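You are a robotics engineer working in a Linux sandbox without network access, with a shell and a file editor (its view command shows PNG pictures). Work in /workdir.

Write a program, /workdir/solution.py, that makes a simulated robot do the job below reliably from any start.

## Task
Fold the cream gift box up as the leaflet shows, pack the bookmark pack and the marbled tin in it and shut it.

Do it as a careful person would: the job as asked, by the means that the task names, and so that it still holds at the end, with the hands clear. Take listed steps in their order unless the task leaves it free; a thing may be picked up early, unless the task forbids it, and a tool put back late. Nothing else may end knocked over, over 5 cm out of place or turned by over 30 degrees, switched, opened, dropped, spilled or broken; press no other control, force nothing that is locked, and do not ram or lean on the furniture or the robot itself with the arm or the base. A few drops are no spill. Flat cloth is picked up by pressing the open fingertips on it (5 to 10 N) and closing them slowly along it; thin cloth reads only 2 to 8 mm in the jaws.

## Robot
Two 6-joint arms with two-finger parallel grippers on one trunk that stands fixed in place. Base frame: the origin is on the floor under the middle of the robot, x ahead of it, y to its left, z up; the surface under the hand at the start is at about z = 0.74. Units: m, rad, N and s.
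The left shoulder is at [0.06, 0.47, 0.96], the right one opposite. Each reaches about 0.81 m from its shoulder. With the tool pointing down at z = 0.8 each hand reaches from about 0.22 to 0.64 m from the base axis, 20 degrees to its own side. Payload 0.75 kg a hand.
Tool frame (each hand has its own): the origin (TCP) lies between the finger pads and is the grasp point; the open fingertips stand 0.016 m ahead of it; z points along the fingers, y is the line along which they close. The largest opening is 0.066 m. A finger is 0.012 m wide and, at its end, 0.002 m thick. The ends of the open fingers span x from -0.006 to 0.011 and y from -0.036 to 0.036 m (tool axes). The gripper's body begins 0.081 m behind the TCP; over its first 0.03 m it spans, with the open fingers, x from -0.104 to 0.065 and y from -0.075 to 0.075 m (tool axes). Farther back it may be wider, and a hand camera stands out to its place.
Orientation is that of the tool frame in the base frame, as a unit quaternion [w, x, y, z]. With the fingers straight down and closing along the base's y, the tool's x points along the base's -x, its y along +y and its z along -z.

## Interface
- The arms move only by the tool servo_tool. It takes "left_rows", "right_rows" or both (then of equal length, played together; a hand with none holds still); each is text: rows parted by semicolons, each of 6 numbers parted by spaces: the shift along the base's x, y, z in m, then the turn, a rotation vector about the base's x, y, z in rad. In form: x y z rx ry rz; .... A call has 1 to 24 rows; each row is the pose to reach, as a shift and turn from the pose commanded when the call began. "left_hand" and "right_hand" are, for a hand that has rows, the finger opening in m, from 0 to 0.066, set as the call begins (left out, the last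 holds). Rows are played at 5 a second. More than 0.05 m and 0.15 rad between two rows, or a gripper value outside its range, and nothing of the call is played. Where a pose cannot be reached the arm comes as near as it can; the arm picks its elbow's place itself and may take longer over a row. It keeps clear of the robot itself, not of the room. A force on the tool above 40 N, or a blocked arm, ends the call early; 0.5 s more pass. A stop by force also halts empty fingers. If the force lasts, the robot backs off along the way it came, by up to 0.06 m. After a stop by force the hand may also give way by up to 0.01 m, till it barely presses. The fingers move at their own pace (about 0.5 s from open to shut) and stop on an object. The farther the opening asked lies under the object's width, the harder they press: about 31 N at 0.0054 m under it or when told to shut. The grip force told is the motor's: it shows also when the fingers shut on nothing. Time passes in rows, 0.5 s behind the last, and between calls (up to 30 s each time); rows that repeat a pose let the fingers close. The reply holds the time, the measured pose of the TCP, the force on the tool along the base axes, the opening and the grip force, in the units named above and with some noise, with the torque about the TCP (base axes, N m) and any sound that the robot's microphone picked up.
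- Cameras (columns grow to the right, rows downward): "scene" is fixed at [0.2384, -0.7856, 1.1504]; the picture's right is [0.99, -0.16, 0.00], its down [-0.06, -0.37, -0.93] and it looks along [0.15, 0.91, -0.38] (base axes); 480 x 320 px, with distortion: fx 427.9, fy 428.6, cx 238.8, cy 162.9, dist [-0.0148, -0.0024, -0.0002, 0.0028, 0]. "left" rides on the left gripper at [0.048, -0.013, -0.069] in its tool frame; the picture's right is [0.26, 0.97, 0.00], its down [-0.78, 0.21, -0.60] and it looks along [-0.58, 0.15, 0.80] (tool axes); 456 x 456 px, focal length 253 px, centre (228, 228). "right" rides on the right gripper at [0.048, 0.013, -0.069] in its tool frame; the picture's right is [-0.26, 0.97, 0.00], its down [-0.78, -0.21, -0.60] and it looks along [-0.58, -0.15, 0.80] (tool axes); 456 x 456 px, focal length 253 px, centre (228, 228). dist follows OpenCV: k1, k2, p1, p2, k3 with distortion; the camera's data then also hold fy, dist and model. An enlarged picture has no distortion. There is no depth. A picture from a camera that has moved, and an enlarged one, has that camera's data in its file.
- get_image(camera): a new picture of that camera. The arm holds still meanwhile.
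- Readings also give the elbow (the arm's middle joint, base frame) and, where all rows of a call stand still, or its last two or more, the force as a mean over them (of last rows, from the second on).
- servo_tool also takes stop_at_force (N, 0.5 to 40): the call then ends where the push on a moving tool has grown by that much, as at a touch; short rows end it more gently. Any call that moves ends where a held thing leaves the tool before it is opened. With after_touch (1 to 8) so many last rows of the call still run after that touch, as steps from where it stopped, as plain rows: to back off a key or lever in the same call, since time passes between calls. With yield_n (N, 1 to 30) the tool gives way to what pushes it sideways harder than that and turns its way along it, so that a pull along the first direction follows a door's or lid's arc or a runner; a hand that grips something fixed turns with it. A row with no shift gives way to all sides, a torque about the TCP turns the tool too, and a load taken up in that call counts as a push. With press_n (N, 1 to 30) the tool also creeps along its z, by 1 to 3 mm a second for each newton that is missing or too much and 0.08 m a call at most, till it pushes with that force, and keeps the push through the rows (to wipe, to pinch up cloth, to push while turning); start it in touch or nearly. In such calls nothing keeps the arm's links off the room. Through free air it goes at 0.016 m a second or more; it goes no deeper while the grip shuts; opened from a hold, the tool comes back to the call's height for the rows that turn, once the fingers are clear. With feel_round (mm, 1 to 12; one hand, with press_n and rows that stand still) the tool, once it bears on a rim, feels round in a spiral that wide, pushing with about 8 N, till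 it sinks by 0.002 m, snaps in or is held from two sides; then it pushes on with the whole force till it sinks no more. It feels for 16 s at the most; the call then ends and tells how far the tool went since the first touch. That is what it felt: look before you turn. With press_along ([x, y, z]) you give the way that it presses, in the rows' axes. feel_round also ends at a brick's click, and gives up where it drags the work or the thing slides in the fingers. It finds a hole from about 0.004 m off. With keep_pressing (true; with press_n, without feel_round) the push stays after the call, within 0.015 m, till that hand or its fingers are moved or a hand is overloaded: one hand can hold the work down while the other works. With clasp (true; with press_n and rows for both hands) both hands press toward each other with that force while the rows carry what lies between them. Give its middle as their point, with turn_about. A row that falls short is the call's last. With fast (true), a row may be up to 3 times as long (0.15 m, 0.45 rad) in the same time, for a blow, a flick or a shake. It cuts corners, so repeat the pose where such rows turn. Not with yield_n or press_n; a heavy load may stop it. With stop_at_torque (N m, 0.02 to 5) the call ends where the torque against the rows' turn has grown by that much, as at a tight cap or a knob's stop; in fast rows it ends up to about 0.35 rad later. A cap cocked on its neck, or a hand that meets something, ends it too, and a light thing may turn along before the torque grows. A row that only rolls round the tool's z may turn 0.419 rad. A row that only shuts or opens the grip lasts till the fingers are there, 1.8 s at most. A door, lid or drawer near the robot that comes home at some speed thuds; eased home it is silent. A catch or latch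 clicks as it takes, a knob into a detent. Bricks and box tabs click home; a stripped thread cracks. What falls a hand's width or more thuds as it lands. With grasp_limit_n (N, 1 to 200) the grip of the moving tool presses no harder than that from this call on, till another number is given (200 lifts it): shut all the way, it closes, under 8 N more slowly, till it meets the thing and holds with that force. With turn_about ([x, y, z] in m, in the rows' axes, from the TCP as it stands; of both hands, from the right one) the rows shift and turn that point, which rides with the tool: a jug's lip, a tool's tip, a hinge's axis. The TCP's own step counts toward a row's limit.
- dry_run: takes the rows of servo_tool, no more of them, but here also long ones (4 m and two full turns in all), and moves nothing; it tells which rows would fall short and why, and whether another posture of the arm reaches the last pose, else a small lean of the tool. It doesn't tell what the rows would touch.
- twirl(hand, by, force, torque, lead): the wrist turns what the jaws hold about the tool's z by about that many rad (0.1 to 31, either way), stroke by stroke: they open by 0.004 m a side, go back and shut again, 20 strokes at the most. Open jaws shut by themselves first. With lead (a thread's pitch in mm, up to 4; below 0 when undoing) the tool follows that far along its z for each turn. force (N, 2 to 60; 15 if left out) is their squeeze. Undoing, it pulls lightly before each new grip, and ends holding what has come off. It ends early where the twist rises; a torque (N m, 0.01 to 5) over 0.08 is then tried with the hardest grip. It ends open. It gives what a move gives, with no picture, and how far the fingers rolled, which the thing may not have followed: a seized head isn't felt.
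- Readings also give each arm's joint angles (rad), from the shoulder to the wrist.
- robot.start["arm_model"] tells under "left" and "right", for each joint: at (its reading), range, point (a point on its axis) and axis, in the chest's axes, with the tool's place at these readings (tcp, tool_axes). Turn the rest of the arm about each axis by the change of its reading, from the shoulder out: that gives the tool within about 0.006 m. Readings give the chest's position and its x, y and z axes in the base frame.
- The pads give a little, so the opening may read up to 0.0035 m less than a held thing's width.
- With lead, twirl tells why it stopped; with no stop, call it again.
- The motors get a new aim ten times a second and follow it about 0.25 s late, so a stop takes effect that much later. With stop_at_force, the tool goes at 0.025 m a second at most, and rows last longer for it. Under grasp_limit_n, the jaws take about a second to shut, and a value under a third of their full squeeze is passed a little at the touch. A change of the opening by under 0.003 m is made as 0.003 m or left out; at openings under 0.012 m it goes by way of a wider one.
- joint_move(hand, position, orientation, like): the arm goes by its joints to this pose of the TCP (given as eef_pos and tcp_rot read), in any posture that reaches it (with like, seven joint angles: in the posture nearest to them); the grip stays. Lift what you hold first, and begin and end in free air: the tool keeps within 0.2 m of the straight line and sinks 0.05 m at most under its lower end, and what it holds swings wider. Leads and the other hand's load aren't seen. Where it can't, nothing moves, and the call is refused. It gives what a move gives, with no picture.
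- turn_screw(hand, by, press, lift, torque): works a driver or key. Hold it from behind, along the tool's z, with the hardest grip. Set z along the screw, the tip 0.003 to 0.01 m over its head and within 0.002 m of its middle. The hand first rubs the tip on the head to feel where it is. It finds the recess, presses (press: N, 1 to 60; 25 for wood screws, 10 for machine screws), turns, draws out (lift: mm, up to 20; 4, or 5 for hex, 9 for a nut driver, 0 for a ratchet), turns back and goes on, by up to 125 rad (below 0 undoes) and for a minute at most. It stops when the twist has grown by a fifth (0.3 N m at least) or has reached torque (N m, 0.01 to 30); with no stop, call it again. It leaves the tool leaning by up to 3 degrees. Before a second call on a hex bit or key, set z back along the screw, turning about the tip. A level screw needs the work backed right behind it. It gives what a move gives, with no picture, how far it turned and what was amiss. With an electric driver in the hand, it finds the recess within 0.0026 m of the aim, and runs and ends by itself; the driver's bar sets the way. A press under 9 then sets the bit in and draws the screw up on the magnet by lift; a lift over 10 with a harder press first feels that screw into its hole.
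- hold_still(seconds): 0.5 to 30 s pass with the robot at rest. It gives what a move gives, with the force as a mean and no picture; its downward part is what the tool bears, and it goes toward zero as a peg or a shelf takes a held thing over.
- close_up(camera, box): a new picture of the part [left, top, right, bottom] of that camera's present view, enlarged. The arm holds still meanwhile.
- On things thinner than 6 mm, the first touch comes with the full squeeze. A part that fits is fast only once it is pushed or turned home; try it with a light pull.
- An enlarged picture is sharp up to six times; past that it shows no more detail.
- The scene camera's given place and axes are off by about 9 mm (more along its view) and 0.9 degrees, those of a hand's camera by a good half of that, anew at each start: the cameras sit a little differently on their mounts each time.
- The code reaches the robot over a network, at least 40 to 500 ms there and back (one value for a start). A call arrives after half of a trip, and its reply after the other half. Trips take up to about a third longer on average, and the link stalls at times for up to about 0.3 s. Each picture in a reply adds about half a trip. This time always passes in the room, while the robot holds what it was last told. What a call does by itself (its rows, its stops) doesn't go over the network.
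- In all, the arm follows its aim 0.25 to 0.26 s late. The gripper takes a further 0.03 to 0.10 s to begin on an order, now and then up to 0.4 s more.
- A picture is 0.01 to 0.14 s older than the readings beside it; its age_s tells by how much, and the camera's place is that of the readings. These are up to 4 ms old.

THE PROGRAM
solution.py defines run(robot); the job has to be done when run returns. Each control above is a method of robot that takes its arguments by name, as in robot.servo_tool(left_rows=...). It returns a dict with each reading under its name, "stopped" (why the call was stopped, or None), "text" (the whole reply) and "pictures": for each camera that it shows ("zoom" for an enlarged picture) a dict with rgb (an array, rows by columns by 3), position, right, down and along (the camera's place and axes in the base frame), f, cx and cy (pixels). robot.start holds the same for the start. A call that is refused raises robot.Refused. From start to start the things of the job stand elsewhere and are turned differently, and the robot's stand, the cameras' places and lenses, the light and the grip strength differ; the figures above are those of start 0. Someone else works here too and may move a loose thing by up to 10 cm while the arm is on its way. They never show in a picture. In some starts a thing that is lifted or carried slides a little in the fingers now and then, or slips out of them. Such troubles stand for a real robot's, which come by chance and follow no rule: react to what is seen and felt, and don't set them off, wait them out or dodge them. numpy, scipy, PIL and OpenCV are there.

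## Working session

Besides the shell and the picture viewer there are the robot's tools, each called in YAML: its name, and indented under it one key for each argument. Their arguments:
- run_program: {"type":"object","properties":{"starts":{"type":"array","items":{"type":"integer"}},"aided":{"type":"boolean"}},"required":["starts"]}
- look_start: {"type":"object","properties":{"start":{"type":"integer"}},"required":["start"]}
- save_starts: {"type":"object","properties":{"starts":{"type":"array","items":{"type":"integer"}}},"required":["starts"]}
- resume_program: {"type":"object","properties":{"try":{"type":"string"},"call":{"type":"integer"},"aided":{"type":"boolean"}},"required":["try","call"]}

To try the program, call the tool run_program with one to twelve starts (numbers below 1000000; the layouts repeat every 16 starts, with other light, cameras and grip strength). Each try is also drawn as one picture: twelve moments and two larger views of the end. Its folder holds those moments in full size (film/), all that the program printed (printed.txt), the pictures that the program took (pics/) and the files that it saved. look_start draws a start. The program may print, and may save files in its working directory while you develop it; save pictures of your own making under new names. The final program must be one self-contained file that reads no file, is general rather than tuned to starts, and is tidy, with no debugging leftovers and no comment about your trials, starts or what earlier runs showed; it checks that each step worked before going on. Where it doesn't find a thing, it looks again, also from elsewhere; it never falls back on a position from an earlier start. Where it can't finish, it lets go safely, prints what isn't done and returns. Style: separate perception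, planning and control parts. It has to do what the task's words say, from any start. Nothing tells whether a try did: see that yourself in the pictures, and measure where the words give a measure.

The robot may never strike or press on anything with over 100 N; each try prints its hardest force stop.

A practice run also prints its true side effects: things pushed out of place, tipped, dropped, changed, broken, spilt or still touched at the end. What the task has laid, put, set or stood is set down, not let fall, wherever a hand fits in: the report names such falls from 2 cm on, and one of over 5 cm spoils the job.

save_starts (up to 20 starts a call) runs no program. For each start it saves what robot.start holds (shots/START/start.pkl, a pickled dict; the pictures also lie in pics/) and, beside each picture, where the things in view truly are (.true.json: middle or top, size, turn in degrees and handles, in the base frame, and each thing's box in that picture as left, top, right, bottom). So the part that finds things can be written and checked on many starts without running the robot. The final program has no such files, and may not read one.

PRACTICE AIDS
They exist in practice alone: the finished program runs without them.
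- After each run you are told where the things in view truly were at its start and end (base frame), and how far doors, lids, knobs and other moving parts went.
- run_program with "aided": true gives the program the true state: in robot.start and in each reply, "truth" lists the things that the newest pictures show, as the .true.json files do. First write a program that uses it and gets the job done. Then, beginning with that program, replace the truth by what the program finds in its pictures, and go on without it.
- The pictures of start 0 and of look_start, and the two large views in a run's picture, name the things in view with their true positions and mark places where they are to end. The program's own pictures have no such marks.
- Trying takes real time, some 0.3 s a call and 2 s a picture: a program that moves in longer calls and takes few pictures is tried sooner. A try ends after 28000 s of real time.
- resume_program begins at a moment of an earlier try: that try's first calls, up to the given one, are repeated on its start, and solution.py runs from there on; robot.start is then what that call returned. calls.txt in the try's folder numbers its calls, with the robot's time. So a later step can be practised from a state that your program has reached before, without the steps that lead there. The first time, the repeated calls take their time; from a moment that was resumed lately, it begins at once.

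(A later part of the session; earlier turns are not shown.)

run_program:
  starts: [12,2,10,15]
  aided: true

```text
start 12: the program ran to its end; ended at 5 s after 19 calls; force stops 0; side effects: none; picture: runs/015_start12/film.png
truly, at the start (base frame, m): cream gift box middle [0.387, 0.029, 0.741], turned 2.0 degrees; bookmark pack middle [0.295, -0.261, 0.749], turned -161.0 degrees; cream gift box inside top [0.387, 0.031, 0.743], turned 2.0 degrees; marbled tin middle [0.39, -0.251, 0.75], turned 44.0 degrees; cream gift box back wall middle [0.384, 0.119, 0.741], turned to -0.0 degrees (shut 90.0, open 0.0); cream gift box left back ear middle [0.269, 0.115, 0.741], turned to 0.0 degrees (shut 90.0, open 0.0); cream gift box left side middle [0.272, 0.026, 0.741], turned to 0.0 degrees (shut 90.0, open 0.0); cream gift box lid middle [0.382, 0.204, 0.741], turned to -0.0 degrees (shut 90.0, open 0.0); cream gift box left lid wing middle [0.277, 0.204, 0.741], turned to 0.0 degrees (shut 90.0, open 0.0); cream gift box front wall middle [0.389, -0.061, 0.741], turned to -0.0 degrees (shut 90.0, open 0.0); cream gift box right back ear middle [0.499, 0.122, 0.741], turned to 0.0 degrees (shut 90.0, open 0.0); cream gift box left front ear middle [0.274, -0.067, 0.741], turned to -0.0 degrees (shut 90.0, open 0.0); cream gift box right side middle [0.502, 0.032, 0.741], turned to 0.0 degrees (shut 90.0, open 0.0); cream gift box inner wall middle [0.391, -0.115, 0.741], turned to 0.0 degrees (shut 90.0, open 0.0); cream gift box wall top middle [0.39, -0.088, 0.741], turned to -0.0 degrees (shut 90.0, open 0.0); cream gift box right lid wing middle [0.486, 0.21, 0.741], turned to 0.0 degrees (shut 90.0, open 0.0)
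truly, at the end (base frame, m): cream gift box middle [0.387, 0.029, 0.741], turned 2.0 degrees; bookmark pack middle [0.295, -0.261, 0.749], turned -161.0 degrees; cream gift box inside top [0.387, 0.031, 0.743], turned 2.0 degrees; marbled tin middle [0.39, -0.251, 0.75], turned 44.0 degrees; cream gift box lid flap middle [0.379, 0.285, 0.741], turned to 0.0 degrees (shut 90.0, open 0.0); cream gift box lid middle [0.382, 0.204, 0.741], turned to -0.0 degrees (shut 90.0, open 0.0); cream gift box left lid wing middle [0.277, 0.204, 0.741], turned to 0.0 degrees (shut 90.0, open 0.0); cream gift box right lid wing middle [0.486, 0.21, 0.741], turned to 0.0 degrees (shut 90.0, open 0.0); cream gift box back wall middle [0.384, 0.119, 0.741], turned to -0.0 degrees (shut 90.0, open 0.0); cream gift box inner wall middle [0.391, -0.115, 0.741], turned to 0.0 degrees (shut 90.0, open 0.0); cream gift box left back ear middle [0.269, 0.115, 0.741], turned to 0.0 degrees (shut 90.0, open 0.0); cream gift box wall top middle [0.39, -0.088, 0.741], turned to -0.0 degrees (shut 90.0, open 0.0); cream gift box right back ear middle [0.499, 0.122, 0.741], turned to 0.0 degrees (shut 90.0, open 0.0); cream gift box front wall middle [0.389, -0.061, 0.741], turned to -0.0 degrees (shut 90.0, open 0.0); cream gift box left front ear middle [0.274, -0.067, 0.741], turned to -0.0 degrees (shut 90.0, open 0.0); cream gift box right front ear middle [0.504, -0.06, 0.741], turned to -0.0 degrees (shut 90.0, open 0.0)
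truly, parts that move: cream gift box back wall turns from 90 (shut) to 0 (open) degrees: -0 at the start, -0 to -0 on the way, -0 at the end; cream gift box left back ear turns from 90 (shut) to 0 (open) degrees: 0 at the start, 0 to 0 on the way, 0 at the end; cream gift box left side turns from 90 (shut) to 0 (open) degrees: 0 at the start, 0 to 0 on the way, 0 at the end; cream gift box lid turns from 90 (shut) to 0 (open) degrees: -0 at the start, -0 to -0 on the way, -0 at the end; cream gift box left lid wing turns from 90 (shut) to 0 (open) degrees: 0 at the start, 0 to 0 on the way, 0 at the end; cream gift box front wall turns from 90 (shut) to 0 (open) degrees: -0 at the start, -0 to -0 on the way, -0 at the end; cream gift box right back ear turns from 90 (shut) to 0 (open) degrees: 0 at the start, 0 to 0 on the way, 0 at the end; cream gift box left front ear turns from 90 (shut) to 0 (open) degrees: -0 at the start, -0 to -0 on the way, -0 at the end
y along x 0.1 left hand would fall short: row 2 (row 2: the arm would meet the robot's body; short by 0.139 m and 0.0 rad; no clear posture reaches the last pose from here)
y along x 0.3 left hand would fall short: row 2 (row 2: the arm would meet the robot's body; short by 0.14 m and 0.0 rad; no clear posture reaches the last pose from here)
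cam mount to robot 0.1 left hand would fall short: row 1, 2 (row 1: joint 6 at its end (1 is at the shoulder); short by 0.092 m and 0.82 rad; no clear posture reaches the last pose from here)
cam mount to robot 0.3 left hand would fall short: row 1, 2 (row 1: joint 6 at its end (1 is at the shoulder); short by 0.049 m and 0.541 rad; no clear posture reaches the last pose from here)
small cam 0.1 left hand would fall short: row 1, 2 (row 1: joint 6 at its end (1 is at the shoulder); short by 0.092 m and 0.82 rad; no clear posture reaches the last pose from here)
small cam 0.3 left hand would fall short: row 1, 2 (row 1: joint 6 at its end (1 is at the shoulder); short by 0.049 m and 0.541 rad; no clear posture reaches the last pose from here)
tilt20 0.1 left hand would fall short: row 2 (row 2: the arm would meet the robot's body; short by 0.188 m and 0.0 rad; no clear posture reaches the last pose from here)
tilt20 0.3 left hand would fall short: row 2 (row 2: the arm would meet the robot's body; short by 0.188 m and 0.0 rad; no clear posture reaches the last pose from here)
tilt40 0.1 left hand would fall short: row 2 (row 2: the arm would meet the robot's body; short by 0.21 m and 0.0 rad; no clear posture reaches the last pose from here)
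tilt40 0.3 left hand would fall short: row 2 (row 2: the arm would meet the robot's body; short by 0.21 m and 0.0 rad; no clear posture reaches the last pose from here)
high 0.1 left hand would fall short: row 2 (row 2: the arm would meet the robot's body; short by 0.128 m and 0.0 rad; no clear posture reaches the last pose from here)
high 0.3 left hand would fall short: row 2 (row 2: the arm would meet the robot's body; short by 0.129 m and 0.0 rad; no clear posture reaches the last pose from here)
calls 7

start 2: the program ran to its end; ended at 5 s after 7 calls; force stops 0; side effects: none; picture: runs/015_start2/film.png
truly, at the start (base frame, m): cream gift box middle [0.523, 0.286, 0.741], turned -48.0 degrees; bookmark pack middle [0.488, 0.033, 0.749], turned 137.0 degrees; cream gift box inside top [0.524, 0.287, 0.743], turned -48.0 degrees; marbled tin middle [0.349, 0.045, 0.75], turned -93.0 degrees; cream gift box left side middle [0.445, 0.371, 0.741], turned to 0.0 degrees (shut 90.0, open 0.0); cream gift box left front ear middle [0.377, 0.309, 0.741], turned to -0.0 degrees (shut 90.0, open 0.0); cream gift box left back ear middle [0.512, 0.431, 0.741], turned to 0.0 degrees (shut 90.0, open 0.0); cream gift box inner wall middle [0.416, 0.189, 0.741], turned to 0.0 degrees (shut 90.0, open 0.0); cream gift box front wall middle [0.456, 0.225, 0.741], turned to -0.0 degrees (shut 90.0, open 0.0); cream gift box wall top middle [0.436, 0.207, 0.741], turned to -0.0 degrees (shut 90.0, open 0.0); cream gift box back wall middle [0.589, 0.346, 0.741], turned to -0.0 degrees (shut 90.0, open 0.0); cream gift box right front ear middle [0.531, 0.138, 0.741], turned to -0.0 degrees (shut 90.0, open 0.0); cream gift box left lid wing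 middle [0.585, 0.483, 0.741], turned to 0.0 degrees (shut 90.0, open 0.0); cream gift box lid middle [0.653, 0.403, 0.741], turned to -0.0 degrees (shut 90.0, open 0.0); cream gift box right side middle [0.6, 0.2, 0.741], turned to 0.0 degrees (shut 90.0, open 0.0); cream gift box right back ear middle [0.666, 0.261, 0.741], turned to 0.0 degrees (shut 90.0, open 0.0)
truly, at the end (base frame, m): cream gift box middle [0.523, 0.286, 0.741], turned -48.0 degrees; bookmark pack middle [0.488, 0.033, 0.749], turned 137.0 degrees; cream gift box inside top [0.524, 0.287, 0.743], turned -48.0 degrees; marbled tin middle [0.349, 0.045, 0.75], turned -93.0 degrees; cream gift box left front ear middle [0.377, 0.309, 0.741], turned to -0.0 degrees (shut 90.0, open 0.0); cream gift box wall top middle [0.436, 0.207, 0.741], turned to -0.0 degrees (shut 90.0, open 0.0); cream gift box inner wall middle [0.416, 0.189, 0.741], turned to 0.0 degrees (shut 90.0, open 0.0); cream gift box front wall middle [0.456, 0.225, 0.741], turned to -0.0 degrees (shut 90.0, open 0.0); cream gift box left side middle [0.445, 0.371, 0.741], turned to 0.0 degrees (shut 90.0, open 0.0); cream gift box left back ear middle [0.512, 0.431, 0.741], turned to 0.0 degrees (shut 90.0, open 0.0); cream gift box right front ear middle [0.531, 0.138, 0.741], turned to -0.0 degrees (shut 90.0, open 0.0); cream gift box back wall middle [0.589, 0.346, 0.741], turned to -0.0 degrees (shut 90.0, open 0.0); cream gift box right side middle [0.6, 0.2, 0.741], turned to 0.0 degrees (shut 90.0, open 0.0); cream gift box left lid wing middle [0.585, 0.483, 0.741], turned to 0.0 degrees (shut 90.0, open 0.0); cream gift box right back ear middle [0.666, 0.261, 0.741], turned to 0.0 degrees (shut 90.0, open 0.0);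 cream gift box lid middle [0.653, 0.403, 0.741], turned to -0.0 degrees (shut 90.0, open 0.0)
truly, parts that move: cream gift box left side turns from 90 (shut) to 0 (open) degrees: 0 at the start, 0 to 0 on the way, 0 at the end; cream gift box left front ear turns from 90 (shut) to 0 (open) degrees: -0 at the start, -0 to -0 on the way, -0 at the end; cream gift box left back ear turns from 90 (shut) to 0 (open) degrees: 0 at the start, 0 to 0 on the way, 0 at the end; cream gift box inner wall turns from 90 (shut) to 0 (open) degrees: 0 at the start, 0 to 0 on the way, 0 at the end; cream gift box front wall turns from 90 (shut) to 0 (open) degrees: -0 at the start, -0 to -0 on the way, -0 at the end; cream gift box wall top turns from 90 (shut) to 0 (open) degrees: -0 at the start, -0 to -0 on the way, -0 at the end; cream gift box back wall turns from 90 (shut) to 0 (open) degrees: -0 at the start, -0 to -0 on the way, -0 at the end; cream gift box right front ear turns from 90 (shut) to 0 (open) degrees: -0 at the start, -0 to -0 on the way, -0 at the end
calls 7

start 10: the program ran to its end; ended at 9 s after 7 calls; force stops 0; side effects: none; picture: runs/015_start10/film.png
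truly, at the start (base frame, m): cream gift box middle [0.504, 0.131, 0.741], turned 164.0 degrees; bookmark pack middle [0.597, -0.312, 0.749], turned -127.0 degrees; cream gift box inside top [0.504, 0.129, 0.743], turned 164.0 degrees; marbled tin middle [0.619, -0.211, 0.75], turned 50.0 degrees; cream gift box right side middle [0.394, 0.163, 0.741], turned to 0.0 degrees (shut 90.0, open 0.0); cream gift box right back ear middle [0.369, 0.077, 0.741], turned to 0.0 degrees (shut 90.0, open 0.0); cream gift box right front ear middle [0.42, 0.252, 0.741], turned to -0.0 degrees (shut 90.0, open 0.0); cream gift box right lid wing middle [0.354, -0.011, 0.741], turned to 0.0 degrees (shut 90.0, open 0.0); cream gift box back wall middle [0.479, 0.044, 0.741], turned to -0.0 degrees (shut 90.0, open 0.0); cream gift box front wall middle [0.53, 0.218, 0.741], turned to -0.0 degrees (shut 90.0, open 0.0); cream gift box lid middle [0.456, -0.037, 0.741], turned to -0.0 degrees (shut 90.0, open 0.0); cream gift box wall top middle [0.537, 0.243, 0.741], turned to -0.0 degrees (shut 90.0, open 0.0); cream gift box inner wall middle [0.544, 0.269, 0.741], turned to 0.0 degrees (shut 90.0, open 0.0); cream gift box lid flap middle [0.433, -0.115, 0.741], turned to 0.0 degrees (shut 90.0, open 0.0); cream gift box left side middle [0.615, 0.099, 0.741], turned to 0.0 degrees (shut 90.0, open 0.0); cream gift box left back ear middle [0.59, 0.013, 0.741], turned to 0.0 degrees (shut 90.0, open 0.0)
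truly, at the end (base frame, m): cream gift box middle [0.504, 0.131, 0.741], turned 164.0 degrees; bookmark pack middle [0.597, -0.312, 0.749], turned -127.0 degrees; cream gift box inside top [0.504, 0.129, 0.743], turned 164.0 degrees; marbled tin middle [0.619, -0.211, 0.75], turned 50.0 degrees; cream gift box right front ear middle [0.42, 0.252, 0.741], turned to -0.0 degrees (shut 90.0, open 0.0); cream gift box right side middle [0.394, 0.163, 0.741], turned to 0.0 degrees (shut 90.0, open 0.0); cream gift box wall top middle [0.537, 0.243, 0.741], turned to -0.0 degrees (shut 90.0, open 0.0); cream gift box front wall middle [0.53, 0.218, 0.741], turned to -0.0 degrees (shut 90.0, open 0.0); cream gift box inner wall middle [0.544, 0.269, 0.741], turned to 0.0 degrees (shut 90.0, open 0.0); cream gift box lid flap middle [0.433, -0.115, 0.741], turned to 0.0 degrees (shut 90.0, open 0.0); cream gift box right back ear middle [0.369, 0.077, 0.741], turned to 0.0 degrees (shut 90.0, open 0.0); cream gift box lid middle [0.456, -0.037, 0.741], turned to -0.0 degrees (shut 90.0, open 0.0); cream gift box back wall middle [0.479, 0.044, 0.741], turned to -0.0 degrees (shut 90.0, open 0.0); cream gift box right lid wing middle [0.354, -0.011, 0.741], turned to 0.0 degrees (shut 90.0, open 0.0); cream gift box left lid wing middle [0.555, -0.069, 0.741], turned to 0.0 degrees (shut 90.0, open 0.0); cream gift box left front ear middle [0.641, 0.188, 0.741], turned to -0.0 degrees (shut 90.0, open 0.0)
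truly, parts that move: cream gift box right side turns from 90 (shut) to 0 (open) degrees: 0 at the start, 0 to 0 on the way, 0 at the end; cream gift box right back ear turns from 90 (shut) to 0 (open) degrees: 0 at the start, 0 to 0 on the way, 0 at the end; cream gift box right front ear turns from 90 (shut) to 0 (open) degrees: -0 at the start, -0 to -0 on the way, -0 at the end; cream gift box right lid wing turns from 90 (shut) to 0 (open) degrees: 0 at the start, 0 to 0 on the way, 0 at the end; cream gift box back wall turns from 90 (shut) to 0 (open) degrees: -0 at the start, -0 to -0 on the way, -0 at the end; cream gift box front wall turns from 90 (shut) to 0 (open) degrees: -0 at the start, -0 to -0 on the way, -0 at the end; cream gift box lid turns from 90 (shut) to 0 (open) degrees: -0 at the start, -0 to -0 on the way, -0 at the end; cream gift box wall top turns from 90 (shut) to 0 (open) degrees: -0 at the start, -0 to -0 on the way, -0 at the end
calls 7

start 15: the program ran to its end; ended at 4 s after 7 calls; force stops 0; side effects: none; picture: runs/015_start15/film.png
truly, at the start (base frame, m): cream gift box middle [0.318, -0.036, 0.741], turned -26.0 degrees; bookmark pack middle [0.537, -0.243, 0.749], turned -124.0 degrees; cream gift box inside top [0.319, -0.034, 0.743], turned -26.0 degrees; marbled tin middle [0.398, -0.278, 0.75], turned -24.0 degrees; cream gift box right front ear middle [0.382, -0.169, 0.741], turned to -0.0 degrees (shut 90.0, open 0.0); cream gift box inner wall middle [0.256, -0.165, 0.741], turned to 0.0 degrees (shut 90.0, open 0.0); cream gift box wall top middle [0.267, -0.141, 0.741], turned to -0.0 degrees (shut 90.0, open 0.0); cream gift box front wall middle [0.279, -0.117, 0.741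], turned to -0.0 degrees (shut 90.0, open 0.0); cream gift box left back ear middle [0.254, 0.095, 0.741], turned to 0.0 degrees (shut 90.0, open 0.0); cream gift box back wall middle [0.357, 0.046, 0.741], turned to -0.0 degrees (shut 90.0, open 0.0); cream gift box left side middle [0.214, 0.014, 0.741], turned to 0.0 degrees (shut 90.0, open 0.0); cream gift box left lid wing middle [0.301, 0.17, 0.741], turned to 0.0 degrees (shut 90.0, open 0.0); cream gift box lid middle [0.394, 0.122, 0.741], turned to -0.0 degrees (shut 90.0, open 0.0); cream gift box right side middle [0.422, -0.086, 0.741], turned to 0.0 degrees (shut 90.0, open 0.0); cream gift box left front ear middle [0.175, -0.069, 0.741], turned to -0.0 degrees (shut 90.0, open 0.0); cream gift box right back ear middle [0.461, -0.005, 0.741], turned to 0.0 degrees (shut 90.0, open 0.0)
truly, at the end (base frame, m): cream gift box middle [0.318, -0.036, 0.741], turned -26.0 degrees; bookmark pack middle [0.537, -0.243, 0.749], turned -124.0 degrees; cream gift box inside top [0.319, -0.034, 0.743], turned -26.0 degrees; marbled tin middle [0.398, -0.278, 0.75], turned -24.0 degrees; cream gift box lid flap middle [0.429, 0.195, 0.741], turned to 0.0 degrees (shut 90.0, open 0.0); cream gift box right front ear middle [0.382, -0.169, 0.741], turned to -0.0 degrees (shut 90.0, open 0.0); cream gift box left lid wing middle [0.301, 0.17, 0.741], turned to 0.0 degrees (shut 90.0, open 0.0); cream gift box inner wall middle [0.256, -0.165, 0.741], turned to 0.0 degrees (shut 90.0, open 0.0); cream gift box lid middle [0.394, 0.122, 0.741], turned to -0.0 degrees (shut 90.0, open 0.0); cream gift box wall top middle [0.267, -0.141, 0.741], turned to -0.0 degrees (shut 90.0, open 0.0); cream gift box front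 wall middle [0.279, -0.117, 0.741], turned to -0.0 degrees (shut 90.0, open 0.0); cream gift box right side middle [0.422, -0.086, 0.741], turned to 0.0 degrees (shut 90.0, open 0.0); cream gift box left back ear middle [0.254, 0.095, 0.741], turned to 0.0 degrees (shut 90.0, open 0.0); cream gift box back wall middle [0.357, 0.046, 0.741], turned to -0.0 degrees (shut 90.0, open 0.0); cream gift box right lid wing middle [0.49, 0.079, 0.741], turned to 0.0 degrees (shut 90.0, open 0.0); cream gift box left front ear middle [0.175, -0.069, 0.741], turned to -0.0 degrees (shut 90.0, open 0.0)
truly, parts that move: cream gift box right front ear turns from 90 (shut) to 0 (open) degrees: -0 at the start, -0 to -0 on the way, -0 at the end; cream gift box inner wall turns from 90 (shut) to 0 (open) degrees: 0 at the start, 0 to 0 on the way, 0 at the end; cream gift box wall top turns from 90 (shut) to 0 (open) degrees: -0 at the start, -0 to -0 on the way, -0 at the end; cream gift box front wall turns from 90 (shut) to 0 (open) degrees: -0 at the start, -0 to -0 on the way, -0 at the end; cream gift box left back ear turns from 90 (shut) to 0 (open) degrees: 0 at the start, 0 to 0 on the way, 0 at the end; cream gift box back wall turns from 90 (shut) to 0 (open) degrees: -0 at the start, -0 to -0 on the way, -0 at the end; cream gift box left side turns from 90 (shut) to 0 (open) degrees: 0 at the start, 0 to 0 on the way, 0 at the end; cream gift box left lid wing turns from 90 (shut) to 0 (open) degrees: 0 at the start, 0 to 0 on the way, 0 at the end
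calls 7
```

```bash
cd /workdir; for d in $(ls -d runs/* | tail -4); do stat -c '%y %n' $d/solution.py $d/log.pkl; done; cat runs/015*/printed.txt
```

```text
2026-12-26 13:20:10.151057387 +0000 runs/015_start10/solution.py
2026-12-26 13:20:23.363856808 +0000 runs/015_start10/log.pkl
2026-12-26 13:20:09.456573981 +0000 runs/015_start12/solution.py
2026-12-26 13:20:24.361746247 +0000 runs/015_start12/log.pkl
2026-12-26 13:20:09.883449116 +0000 runs/015_start15/solution.py
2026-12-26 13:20:19.285746033 +0000 runs/015_start15/log.pkl
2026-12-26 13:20:09.652758251 +0000 runs/015_start2/solution.py
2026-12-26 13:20:19.673746049 +0000 runs/015_start2/log.pkl
calls 7
y along x 0.1 left hand would fall short: row 2 (row 2: the arm would meet the robot's body; short by 0.139 m and 0.0 rad; no clear posture reaches the last pose from here)
y along x 0.3 left hand would fall short: row 2 (row 2: the arm would meet the robot's body; short by 0.14 m and 0.0 rad; no clear posture reaches the last pose from here)
cam mount to robot 0.1 left hand would fall short: row 1, 2 (row 1: joint 6 at its end (1 is at the shoulder); short by 0.092 m and 0.82 rad; no clear posture reaches the last pose from here)
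cam mount to robot 0.3 left hand would fall short: row 1, 2 (row 1: joint 6 at its end (1 is at the shoulder); short by 0.049 m and 0.541 rad; no clear posture reaches the last pose from here)
small cam 0.1 left hand would fall short: row 1, 2 (row 1: joint 6 at its end (1 is at the shoulder); short by 0.092 m and 0.82 rad; no clear posture reaches the last pose from here)
small cam 0.3 left hand would fall short: row 1, 2 (row 1: joint 6 at its end (1 is at the shoulder); short by 0.049 m and 0.541 rad; no clear posture reaches the last pose from here)
tilt20 0.1 left hand would fall short: row 2 (row 2: the arm would meet the robot's body; short by 0.188 m and 0.0 rad; no clear posture reaches the last pose from here)
tilt20 0.3 left hand would fall short: row 2 (row 2: the arm would meet the robot's body; short by 0.188 m and 0.0 rad; no clear posture reaches the last pose from here)
tilt40 0.1 left hand would fall short: row 2 (row 2: the arm would meet the robot's body; short by 0.21 m and 0.0 rad; no clear posture reaches the last pose from here)
tilt40 0.3 left hand would fall short: row 2 (row 2: the arm would meet the robot's body; short by 0.21 m and 0.0 rad; no clear posture reaches the last pose from here)
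high 0.1 left hand would fall short: row 2 (row 2: the arm would meet the robot's body; short by 0.128 m and 0.0 rad; no clear posture reaches the last pose from here)
high 0.3 left hand would fall short: row 2 (row 2: the arm would meet the robot's body; short by 0.129 m and 0.0 rad; no clear posture reaches the last pose from here)
calls 7
calls 7
calls 7
```

```bash
cd /workdir; ls; ls dev tools runs
```

```text
dev
pics
runs
shots
solution.py
start0
tmp
tools
dev:
base0.py
ctl1.py
e1.py
e2.py
e3.py
e4.py
e5.py
e6.py
fit0.py
kin0.py
kin1.py
v.py

runs:
002_start13
003_start12
004_start12
005_start14
006_start12
007_start12
008_start12
009_start12
010_start12
011_start12
012_start12
013_start12
014_start12
015_start10
015_start12
015_start15
015_start2

tools:
mont.py
rect.py
```

```bash
cd /workdir; cat dev/ctl1.py; cat dev/e4.py; cat dev/e6.py
```

```text
import numpy as np, pickle, cv2
from scipy.spatial.transform import Rotation as Rot
np.set_printoptions(precision=4, suppress=True, linewidth=200)
def rv(v): return Rot.from_rotvec(np.asarray(v,float)).as_matrix()
def logR(R): return Rot.from_matrix(R).as_rotvec()
def qmat(q): return Rot.from_quat([q[1],q[2],q[3],q[0]]).as_matrix()
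def Rz(a): c,s=np.cos(a),np.sin(a); return np.array([[c,-s,0],[s,c,0],[0,0,1.]])
def Ry(a): c,s=np.cos(a),np.sin(a); return np.array([[c,0,s],[0,1.,0],[-s,0,c]])
def Rx(a): c,s=np.cos(a),np.sin(a); return np.array([[1.,0,0],[0,c,-s],[0,s,c]])
D=np.pi/180
DOWN=np.diag([-1.,1,-1])
SH={'left':np.array([0.06,0.47,0.96]),'right':np.array([0.06,-0.47,0.96])}
def tool(az,tilt,roll=0): return Rz(az)@Ry(-tilt)@DOWN@Rz(roll)
SIDE={'left':1,'right':-1}
L1=np.hypot(0.3,0.05955); A1=np.arctan2(0.05955,0.3); L2=0.3; L3=0.1998
def fk(h,q,full=False):
    "q: yaw (ccw), shoulder, elbow, forearm roll, wrist pitch, tool roll (all right-handed)"
    R1=Rz(q[0]); R2=R1@Ry(q[1]); R3=R2@Ry(q[2]); R4=R3@Rz(q[3]); R5=R4@Ry(q[4]); R6=R5@Rz(q[5])
    s=SH[h]; e=s+R2@[0.05955,0,0.3]; w=e+R3[:,2]*L2; p=w+R5[:,2]*L3
    if full: return p,R6,np.array([R1[:,2],R2[:,1],R3[:,1],R4[:,2],R5[:,1],R6[:,2]]),np.array([s,s,e,w,w,w])
    return p,R6
def ik(h,p,R,ref=None):
    w=p-L3*R[:,2]-SH[h]; q0=np.arctan2(w[1],w[0]); r=np.hypot(w[0],w[1]); d=np.linalg.norm(w)
    c=np.clip((d*d-L1*L1-L2*L2)/(2*L1*L2),-1,1); b=np.arccos(c)
    q1=np.arctan2(r,w[2])-np.arctan2(L2*np.sin(b),L1+L2*c)-A1; q2=b+A1
    M=(Rz(q0)@Ry(q1+q2)).T@R
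    q4=np.arccos(np.clip(M[2,2],-1,1)); q3=np.arctan2(M[1,2],M[0,2]); q5=np.arctan2(M[2,1],-M[2,0])
    return np.array([q0,q1,q2,q3,q4,q5])
def jac(h,q):
    p,R,ax,pt=fk(h,q,True)
    return np.vstack([np.cross(ax,p-pt).T,ax.T])
def qread(h,r):
    q=np.array(r[h+'_joint angles'])[[0,1,3,4,5,6]]
    return q*[-SIDE[h],1,1,-SIDE[h],1,-SIDE[h]]
def grav(h,q):
    p,R,ax,pt=fk(h,q,True)
    M=[(0.8,(pt[1]+pt[2])/2,1),(0.7,(pt[2]+pt[3])/2,2),(0.75,p-R@[0.01,0,0.115],5)]
    return np.array([sum(m*9.81*np.cross(c-pt[j],[0,0,-1])@ax[j] for m,c,k in M if j<=k) for j in range(6)])
TIP=np.array([0.0025,0,0.016])
def tip(p,R,y=0,x=0): 
    "TCP pose that puts the fingertip point (offset y along the closing axis) at p"
    return np.asarray(p,float)-R@(TIP+[x,y,0]),R
class Arm:
    def __init__(s,h,start):
        s.h=h; s.dq=np.zeros(6); s.dz=0.
        s.cmd=(np.array(start[h+'_eef_pos'])+[0,0,0.008],DOWN.copy())
        s.th=np.r_[np.zeros(6),0,-1.5,-3,-10,-20,-2,2.5,15,8,6,6,4]*1e-3
        s.P=np.diag((np.r_[1.5,1.5,3,1,1,1,0.01,1.5,3,10,15,3,1,4,3,3,3,3]*1e-3)**2)
        s.read(start); s.sg=np.zeros(6); s.qd=s.q.copy(); s.goal=s.pose()
    def read(s,r):
        s.q=ik(s.h,np.array(r[s.h+'_eef_pos']),qmat(r[s.h+'_tcp_rot'])); s.F=np.array(r[s.h+'_ft_force']); s.w=r[s.h+'_width']
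    def pose(s):
        p,R=fk(s.h,s.q+s.dq); return p+[0,0,s.dz],R
    def tip(s,y=0):
        p,R=s.pose(); return p+R@(TIP+[0,y,0])
    def X(s,q,sg):
        J=jac(s.h,q); Ji=J.T@np.linalg.inv(J@J.T+1e-6*np.eye(6))
        return np.c_[Ji[:,:3],Ji[:,3:]@fk(s.h,q)[1],np.diag(grav(s.h,q)),np.diag(sg)]
    def command(s,p,R):
        qd=ik(s.h,p-[0,0,s.dz],R)-s.dq; d=qd-s.qd
        s.run=np.where(d*s.run>=0,s.run+d,d)
        s.sg=np.where(abs(s.run)>0.0015,np.sign(s.run),s.sg); s.qd=qd
        return fk(s.h,qd+s.X(qd,s.sg)@s.th)
    def learn(s,q0):
        qc=ik(s.h,*s.cmd); X=s.X(s.q,s.sg); e=qc-s.q
        for j in range(6):
            if abs(s.run[j])>0.012 and (s.q[j]-q0[j])*s.sg[j]>0.008:
                x=X[j]; k=s.P@x/(x@s.P@x+(np.array([1.5,2,3,4,4,4])[j]*1e-3)**2); s.th=s.th+k*(e[j]-x@s.th); s.P=s.P-np.outer(k,x@s.P)
class Bot:
    def __init__(s,robot):
        s.r=robot; s.last=robot.start; s.log=[]; s.a={h:Arm(h,robot.start) for h in SH}; s.n=0; s.T={}
        for a in s.a.values(): a.run=np.zeros(6)
        s.note(robot.start)
    def note(s,r):
        for t in r.get('truth',[]): s.T[t['name'].replace('cream gift box','').strip() or 'box']=t
    def call(s,name,**k):
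        r=getattr(s.r,name)(**k); s.n+=1
        if 'left_eef_pos' in r:
            s.last=r
            for a in s.a.values(): a.read(r)
        s.note(r); s.fresh=[t['name'].replace('cream gift box','').strip() or 'box' for t in r.get('truth',[])]
        s.log.append((name,k,dict(r),{h:a.pose() for h,a in s.a.items()}))
        return r
    def save(s): pickle.dump((dict(s.r.start),s.log),open('log.pkl','wb'))
    def move(s,step=0.035,astep=0.12,hands={},hold=0,free=False,fix=0,**k):
        goals={h:k.pop(h) for h in SH if h in k}
        goals={h:(g if isinstance(g,list) else [g]) for h,g in goals.items()}
        n=max(len(g) for g in goals.values())
        path={h:[] for h in goals}; cur={h:s.a[h].goal for h in goals}; q0={h:s.a[h].q for h in goals}
        def between(a,b,m):
            w=logR(b[1]@a[1].T); return [(a[0]+(b[0]-a[0])*j/m,rv(w*j/m)@a[1]) for j in range(1,m+1)]
        def count(a,b,st,ast): return max(int(np.ceil(np.linalg.norm(b[0]-a[0])/st)),int(np.ceil(np.linalg.norm(logR(b[1]@a[1].T))/ast)),1)
        last={h:s.a[h].cmd for h in goals}
        for i in range(n):
            nx={h:g[min(i,len(g)-1)] for h,g in goals.items()}
            m=max(count(cur[h],nx[h],step,astep) for h in goals)
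            seg={h:between(cur[h],nx[h],m) for h in goals}
            for j in range(m):
                c={h:s.a[h].command(*seg[h][j]) for h in goals}
                mm=max(count(last[h],c[h],0.049,0.148) for h in goals)
                for h in goals: path[h]+=between(last[h],c[h],mm)
                last=c
            cur=nx
        for h in goals: path[h]+= [path[h][-1]]*hold; s.a[h].goal=cur[h]
        N=len(next(iter(path.values())))
        for a in range(0,N,24):
            kw=dict(k)
            for h in goals:
                p0,R0=s.a[h].cmd
                kw[h+'_rows']=';'.join(' '.join('%.5f'%v for v in np.r_[p-p0,logR(R@R0.T)]) for p,R in path[h][a:a+24])
                if h in hands: kw[h+'_hand']=hands[h]
                s.a[h].cmd=path[h][a:a+24][-1]
            r=s.call('servo_tool',**kw)
            short=[l for l in r['text'].split('\n') if 'out of reach' in l]
            if r['stopped'] or short:
                print('STOP',r['stopped'],short)
                for h in goals:
                    if not r['stopped'] and not any(l.startswith(h) for l in short): continue
                    A=s.a[h]; A.cmd=fk(h,A.q+A.X(A.q,np.zeros(6))@A.th); A.goal=A.pose(); A.qd=A.q
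                return r
        if free:
            for h in goals: s.a[h].learn(q0[h])
        for _ in range(fix):
            for h in goals:
                A=s.a[h]; A.run=np.zeros(6); A.qd=A.q.copy()
            s.move(**{h:cur[h] for h in goals})
        return r
    def err(s,h):
        p,R=s.a[h].pose(); g=s.a[h].goal; return np.round((p+R@TIP-g[0]-g[1]@TIP)*1000,1),np.round(logR(R@g[1].T)/D,1)
    def angles(s):
        T=s.T
        return ' '.join('%s=%g%s'%(''.join(w[0] for w in n.split()) if n!='lid flap' else 'flap',t['now'],'' if n in s.fresh else '?') for n,t in sorted(T.items()) if 'now' in t and abs(t['now'])>0.5)+(' box %s %s tilt %s'%(T['box']['centre'],T['box']['yaw'],T['box']['tilt']) if 'box' in T else '')
from PIL import Image
def box_frame(b):
    T=b.T; c=np.array(T['box']['centre']); c[2]=0.74
    loc={'left side':(-91.5,0),'right side':(91.5,0),'front wall':(0,-66.6),'back wall':(0,66.6),'box':(0,0)}
    if abs(T['back wall']['now'])<3: loc['lid']=(0,113.6)
    if abs(T['back wall']['now'])<3 and abs(T['lid']['now'])<3: loc.update({'lid flap':(0,236.5),'left lid wing':(-87,175.3),'right lid wing':(87,175.3)})
    if abs(T['front wall']['now'])<3: loc.update({'wall top':(0,-113.7)})
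    ns=[n for n in loc if n in b.fresh]
    A=np.array([loc[n] for n in ns])/1000; B=np.array([T[n].get('pivot',T[n]['centre'])[:2] for n in ns])
    a=A-A.mean(0);bb=B-B.mean(0); y=np.arctan2((a[:,0]*bb[:,1]-a[:,1]*bb[:,0]).sum(),(a*bb).sum()) if len(ns)>2 else T['box']['yaw']*D
    Y=Rz(y); c[:2]=B.mean(0)-Y[:2,:2]@A.mean(0)
    return c,Y
def shot(b,cam,P,size,name,cal=None):
    "upright enlarged view of world point P, size = half width in m"
    if cam=='scene':
        c=b.r.start['pictures']['scene'] if 'scene' in b.r.start.get('pictures',{}) else b.scene
        t=np.array(c['position']); Rc=np.stack([c['right'],c['down'],c['along']],1); f,cx,cy=c['f'],c['cx'],c['cy']; asp=1.5; Wd,H=480,320
    else:
        p,R=b.a[cam].pose(); sg=SIDE[cam]; t=p+R@[0.048,-0.013*sg,-0.069]
        Rc=R@np.array([[.26*sg,.97,0],[-.78,.21*sg,-.6],[-.58,.15*sg,.8]]).T; f,cx,cy=252.7,228,228; asp=1; Wd=H=456
    d=(P-t)@Rc; u,v=cx+f*d[0]/d[2],cy+f*d[1]/d[2]; w=min(size/d[2]*f,H/2-1)
    u=np.clip(u,w*asp,Wd-w*asp); v=np.clip(v,w,H-w)
    r=b.call('close_up',camera=cam,box=[float(u-w*asp),float(v-w),float(u+w*asp),float(v+w)]); c=r['pictures']['zoom']
    t=np.array(c['position']); z=(P-t); dist=np.linalg.norm(z); z/=dist; x=np.cross(z,[0,0,1]); x/=np.linalg.norm(x); y=np.cross(z,x)
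    X,Yy=np.meshgrid(np.linspace(-1,1,400)*size/dist,np.linspace(-1,1,400)*size/dist); Dv=z+X[...,None]*x+Yy[...,None]*y
    den=Dv@c['along']; im=cv2.remap((255*(c['rgb']/255.)**0.7).astype(np.uint8),(c['cx']+c['f']*(Dv@c['right'])/den).astype('f4'),(c['cy']+c['f']*(Dv@c['down'])/den).astype('f4'),cv2.INTER_LINEAR)
    cv2.putText(im,name,(3,395),0,0.45,(255,255,0),1); b.shots=getattr(b,'shots',[])+[im]
    n=len(b.shots); cols=min(n,4); M=np.zeros((400*((n+cols-1)//cols),400*cols,3),np.uint8)
    for i,m in enumerate(b.shots): M[400*(i//cols):400*(i//cols)+400,400*(i%cols):400*(i%cols)+400]=m
    Image.fromarray(M).save('shots.png')
import copy
_call=Bot.call
def call2(s,name,**k):
    r=_call(s,name,**k); s.states=getattr(s,'states',{}); s.states[s.n]=copy.deepcopy(({h:a.__dict__ for h,a in s.a.items()},s.T,s.fresh)); return r
Bot.call=call2
def save2(s): pickle.dump((dict(s.r.start),s.log),open('log.pkl','wb')); pickle.dump(getattr(s,'states',{}),open('states.pkl','wb')); print('calls',s.n)
Bot.save=save2
def restore(robot,run,n):
    b=Bot(robot); st=pickle.load(open('/workdir/runs/%s/states.pkl'%run,'rb'))
    d,b.T,b.fresh=st[n]; b.n=n; b.states={k:v for k,v in st.items() if k<=n}
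    for h in d: b.a[h].__dict__.update(d[h]); b.a[h].read(robot.start)
    b.scene=pickle.load(open('/workdir/shots/%d/start.pkl'%int(run.split('start')[1].split('_')[0]),'rb'))['pictures']['scene']
    return b
def run(robot):
    import os; print(os.getcwd(), os.path.exists('/workdir/dev/e4.py'))
    b=Bot(robot)
    b.a['left'].dq=np.array([0.8745,0.3423,-0.5602,-1.666,1.2834,4.716])*D
    b.a['right'].dq=np.array([0.3089,-0.0764,0.0818,-0.076,-0.795,3.1295])*D
    b.call('get_image',camera='scene')
    C,Y=box_frame(b)
    W=lambda x,y,z: C+Y@np.array([x,y,z])/1000
    def loc(p): return np.round(Y.T@(p-C)*1000,1)
    def show(tag,h): 
        w=b.a[h].w; print(tag,'A',loc(b.a[h].tip(w/2)),'B',loc(b.a[h].tip(-w/2)),'w',w,b.last[h+'_finger_force'],b.angles())
    try:
      h='left'
      R=Y@tool(-90*D,0)
      b.move(left=tip(W(-110,10,60),R),right=tip(W(-105,-160,35),tool(90*D,35*D)),free=True)
      A=0.033
      Rr=lambda a: Y@Ry(a*D)@Y.T@R
      for F,dep,amax in ((14,-10,26),(10,-8,26),(8,-6,20)):
        C,Y=box_frame(b)
        b.move(left=tip(W(-77,10,8),Rr(-2.5),A),step=0.02)
        b.move(left=tip(W(-77,10,dep),Rr(-2.5),A),step=0.005)
        b.move(left=tip(W(-77,10,dep),Rr(-2.5),.03),hands={h:0.0},hold=3,grasp_limit_n=F); show('close',h)
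        w=b.a[h].w
        b.move(left=[tip(W(-77,10,dep),Rr(a),w/2) for a in np.arange(2,amax+1,4)]); show('roll',h)
        b.move(left=tip(W(-77,10,0),Rr(amax),A),hands={h:0.066},hold=2); show('open',h)
        b.move(left=tip(W(-80,10,20),R,A),hands={h:0.066},free=True)
      C,Y=box_frame(b)
      b.move(left=tip(W(-94,10,8),Rr(-15),0.015),hands={h:0.066}); show('pre',h)
      b.move(left=tip(W(-91.5,10,6),Rr(-15)),hands={h:0.0},hold=4,grasp_limit_n=25); show('pinch',h)
      shot(b,'right',W(-100,10,25),0.06,'pinch')
      for a,t in ((0,0),(0,5),(15,0),(30,0),(30,5),(40,0)):
        hp=W(-91.5,10,1.4); Q=Y@Ry(a*D)@Y.T
        b.move(left=tip(hp+Q@[0,0,0.008],Rr(a)),hands={h:0.0},hold=2); show('tilt%d'%a,h)
        if t: b.call('hold_still',seconds=t); show('hold',h)
        if a==30 and not t: shot(b,'right',W(-100,10,25),0.06,'tilt')
        Q=Y@Ry((a-20)*D)@Y.T
        b.move(left=tip(hp+Q@[0,0,0.012],Rr(a-20)),hands={h:0.04},hold=2); show('   open',h)
        b.move(left=tip(hp+Q@[0,0,0.008],Rr(a-20)),hands={h:0.0},hold=3)
      b.move(left=tip(hp+Q@[0,0,0.012],Rr(a-20)),hands={h:0.04},hold=2)
      b.call('hold_still',seconds=20); show('20s',h)
    finally: b.save()
def run(robot):
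    b=Bot(robot)
    T=b.T; c=np.array(T['box']['centre']); 
    try:
        for dz,tl,dy,da in ((1.02,-22,0.20,0),(1.02,-5,0.28,45)):
            g={}
            for h in SH:
                sg=SIDE[h]; p=np.array([0.36,sg*dy,dz]); g[h]=(p,tool(-sg*(30-da)*D,tl*D))
            b.move(free=True,**g)
            for h in SH: b.call('get_image',camera=h)
        b.call('get_image',camera='scene')
        def dry(h,p,R):
            p0,R0=b.a[h].cmd
            t=robot.dry_run(**{h+'_rows':' '.join('%.5f'%v for v in np.r_[np.array([.4,p[1],p[2]])-p0,logR(R@R0.T)])+';'+' '.join('%.5f'%v for v in np.r_[p-p0,logR(R@R0.T)])})['text']
            return t
        if abs(c[0]-0.387)<.002 and abs(c[1]-.029)<.002:
          for z,R,n in ((0.745,tool(-90*D,0),'y along x'),(0.745,tool(180*D,0,0),'cam mount to robot'),(0.745,tool(-90*D,0)@Rz(np.pi/2),'small cam'),(0.745,Ry(-20*D)@tool(-90*D,0),'tilt20'),(0.745,Ry(-40*D)@tool(-90*D,0),'tilt40'),(0.80,tool(-90*D,0),'high')):
            for y in (0.1,0.3):
              print(n,y,dry('left',*tip([0.1,y,z],R))[:330].replace('\n',' | '))
    finally: b.save()
```

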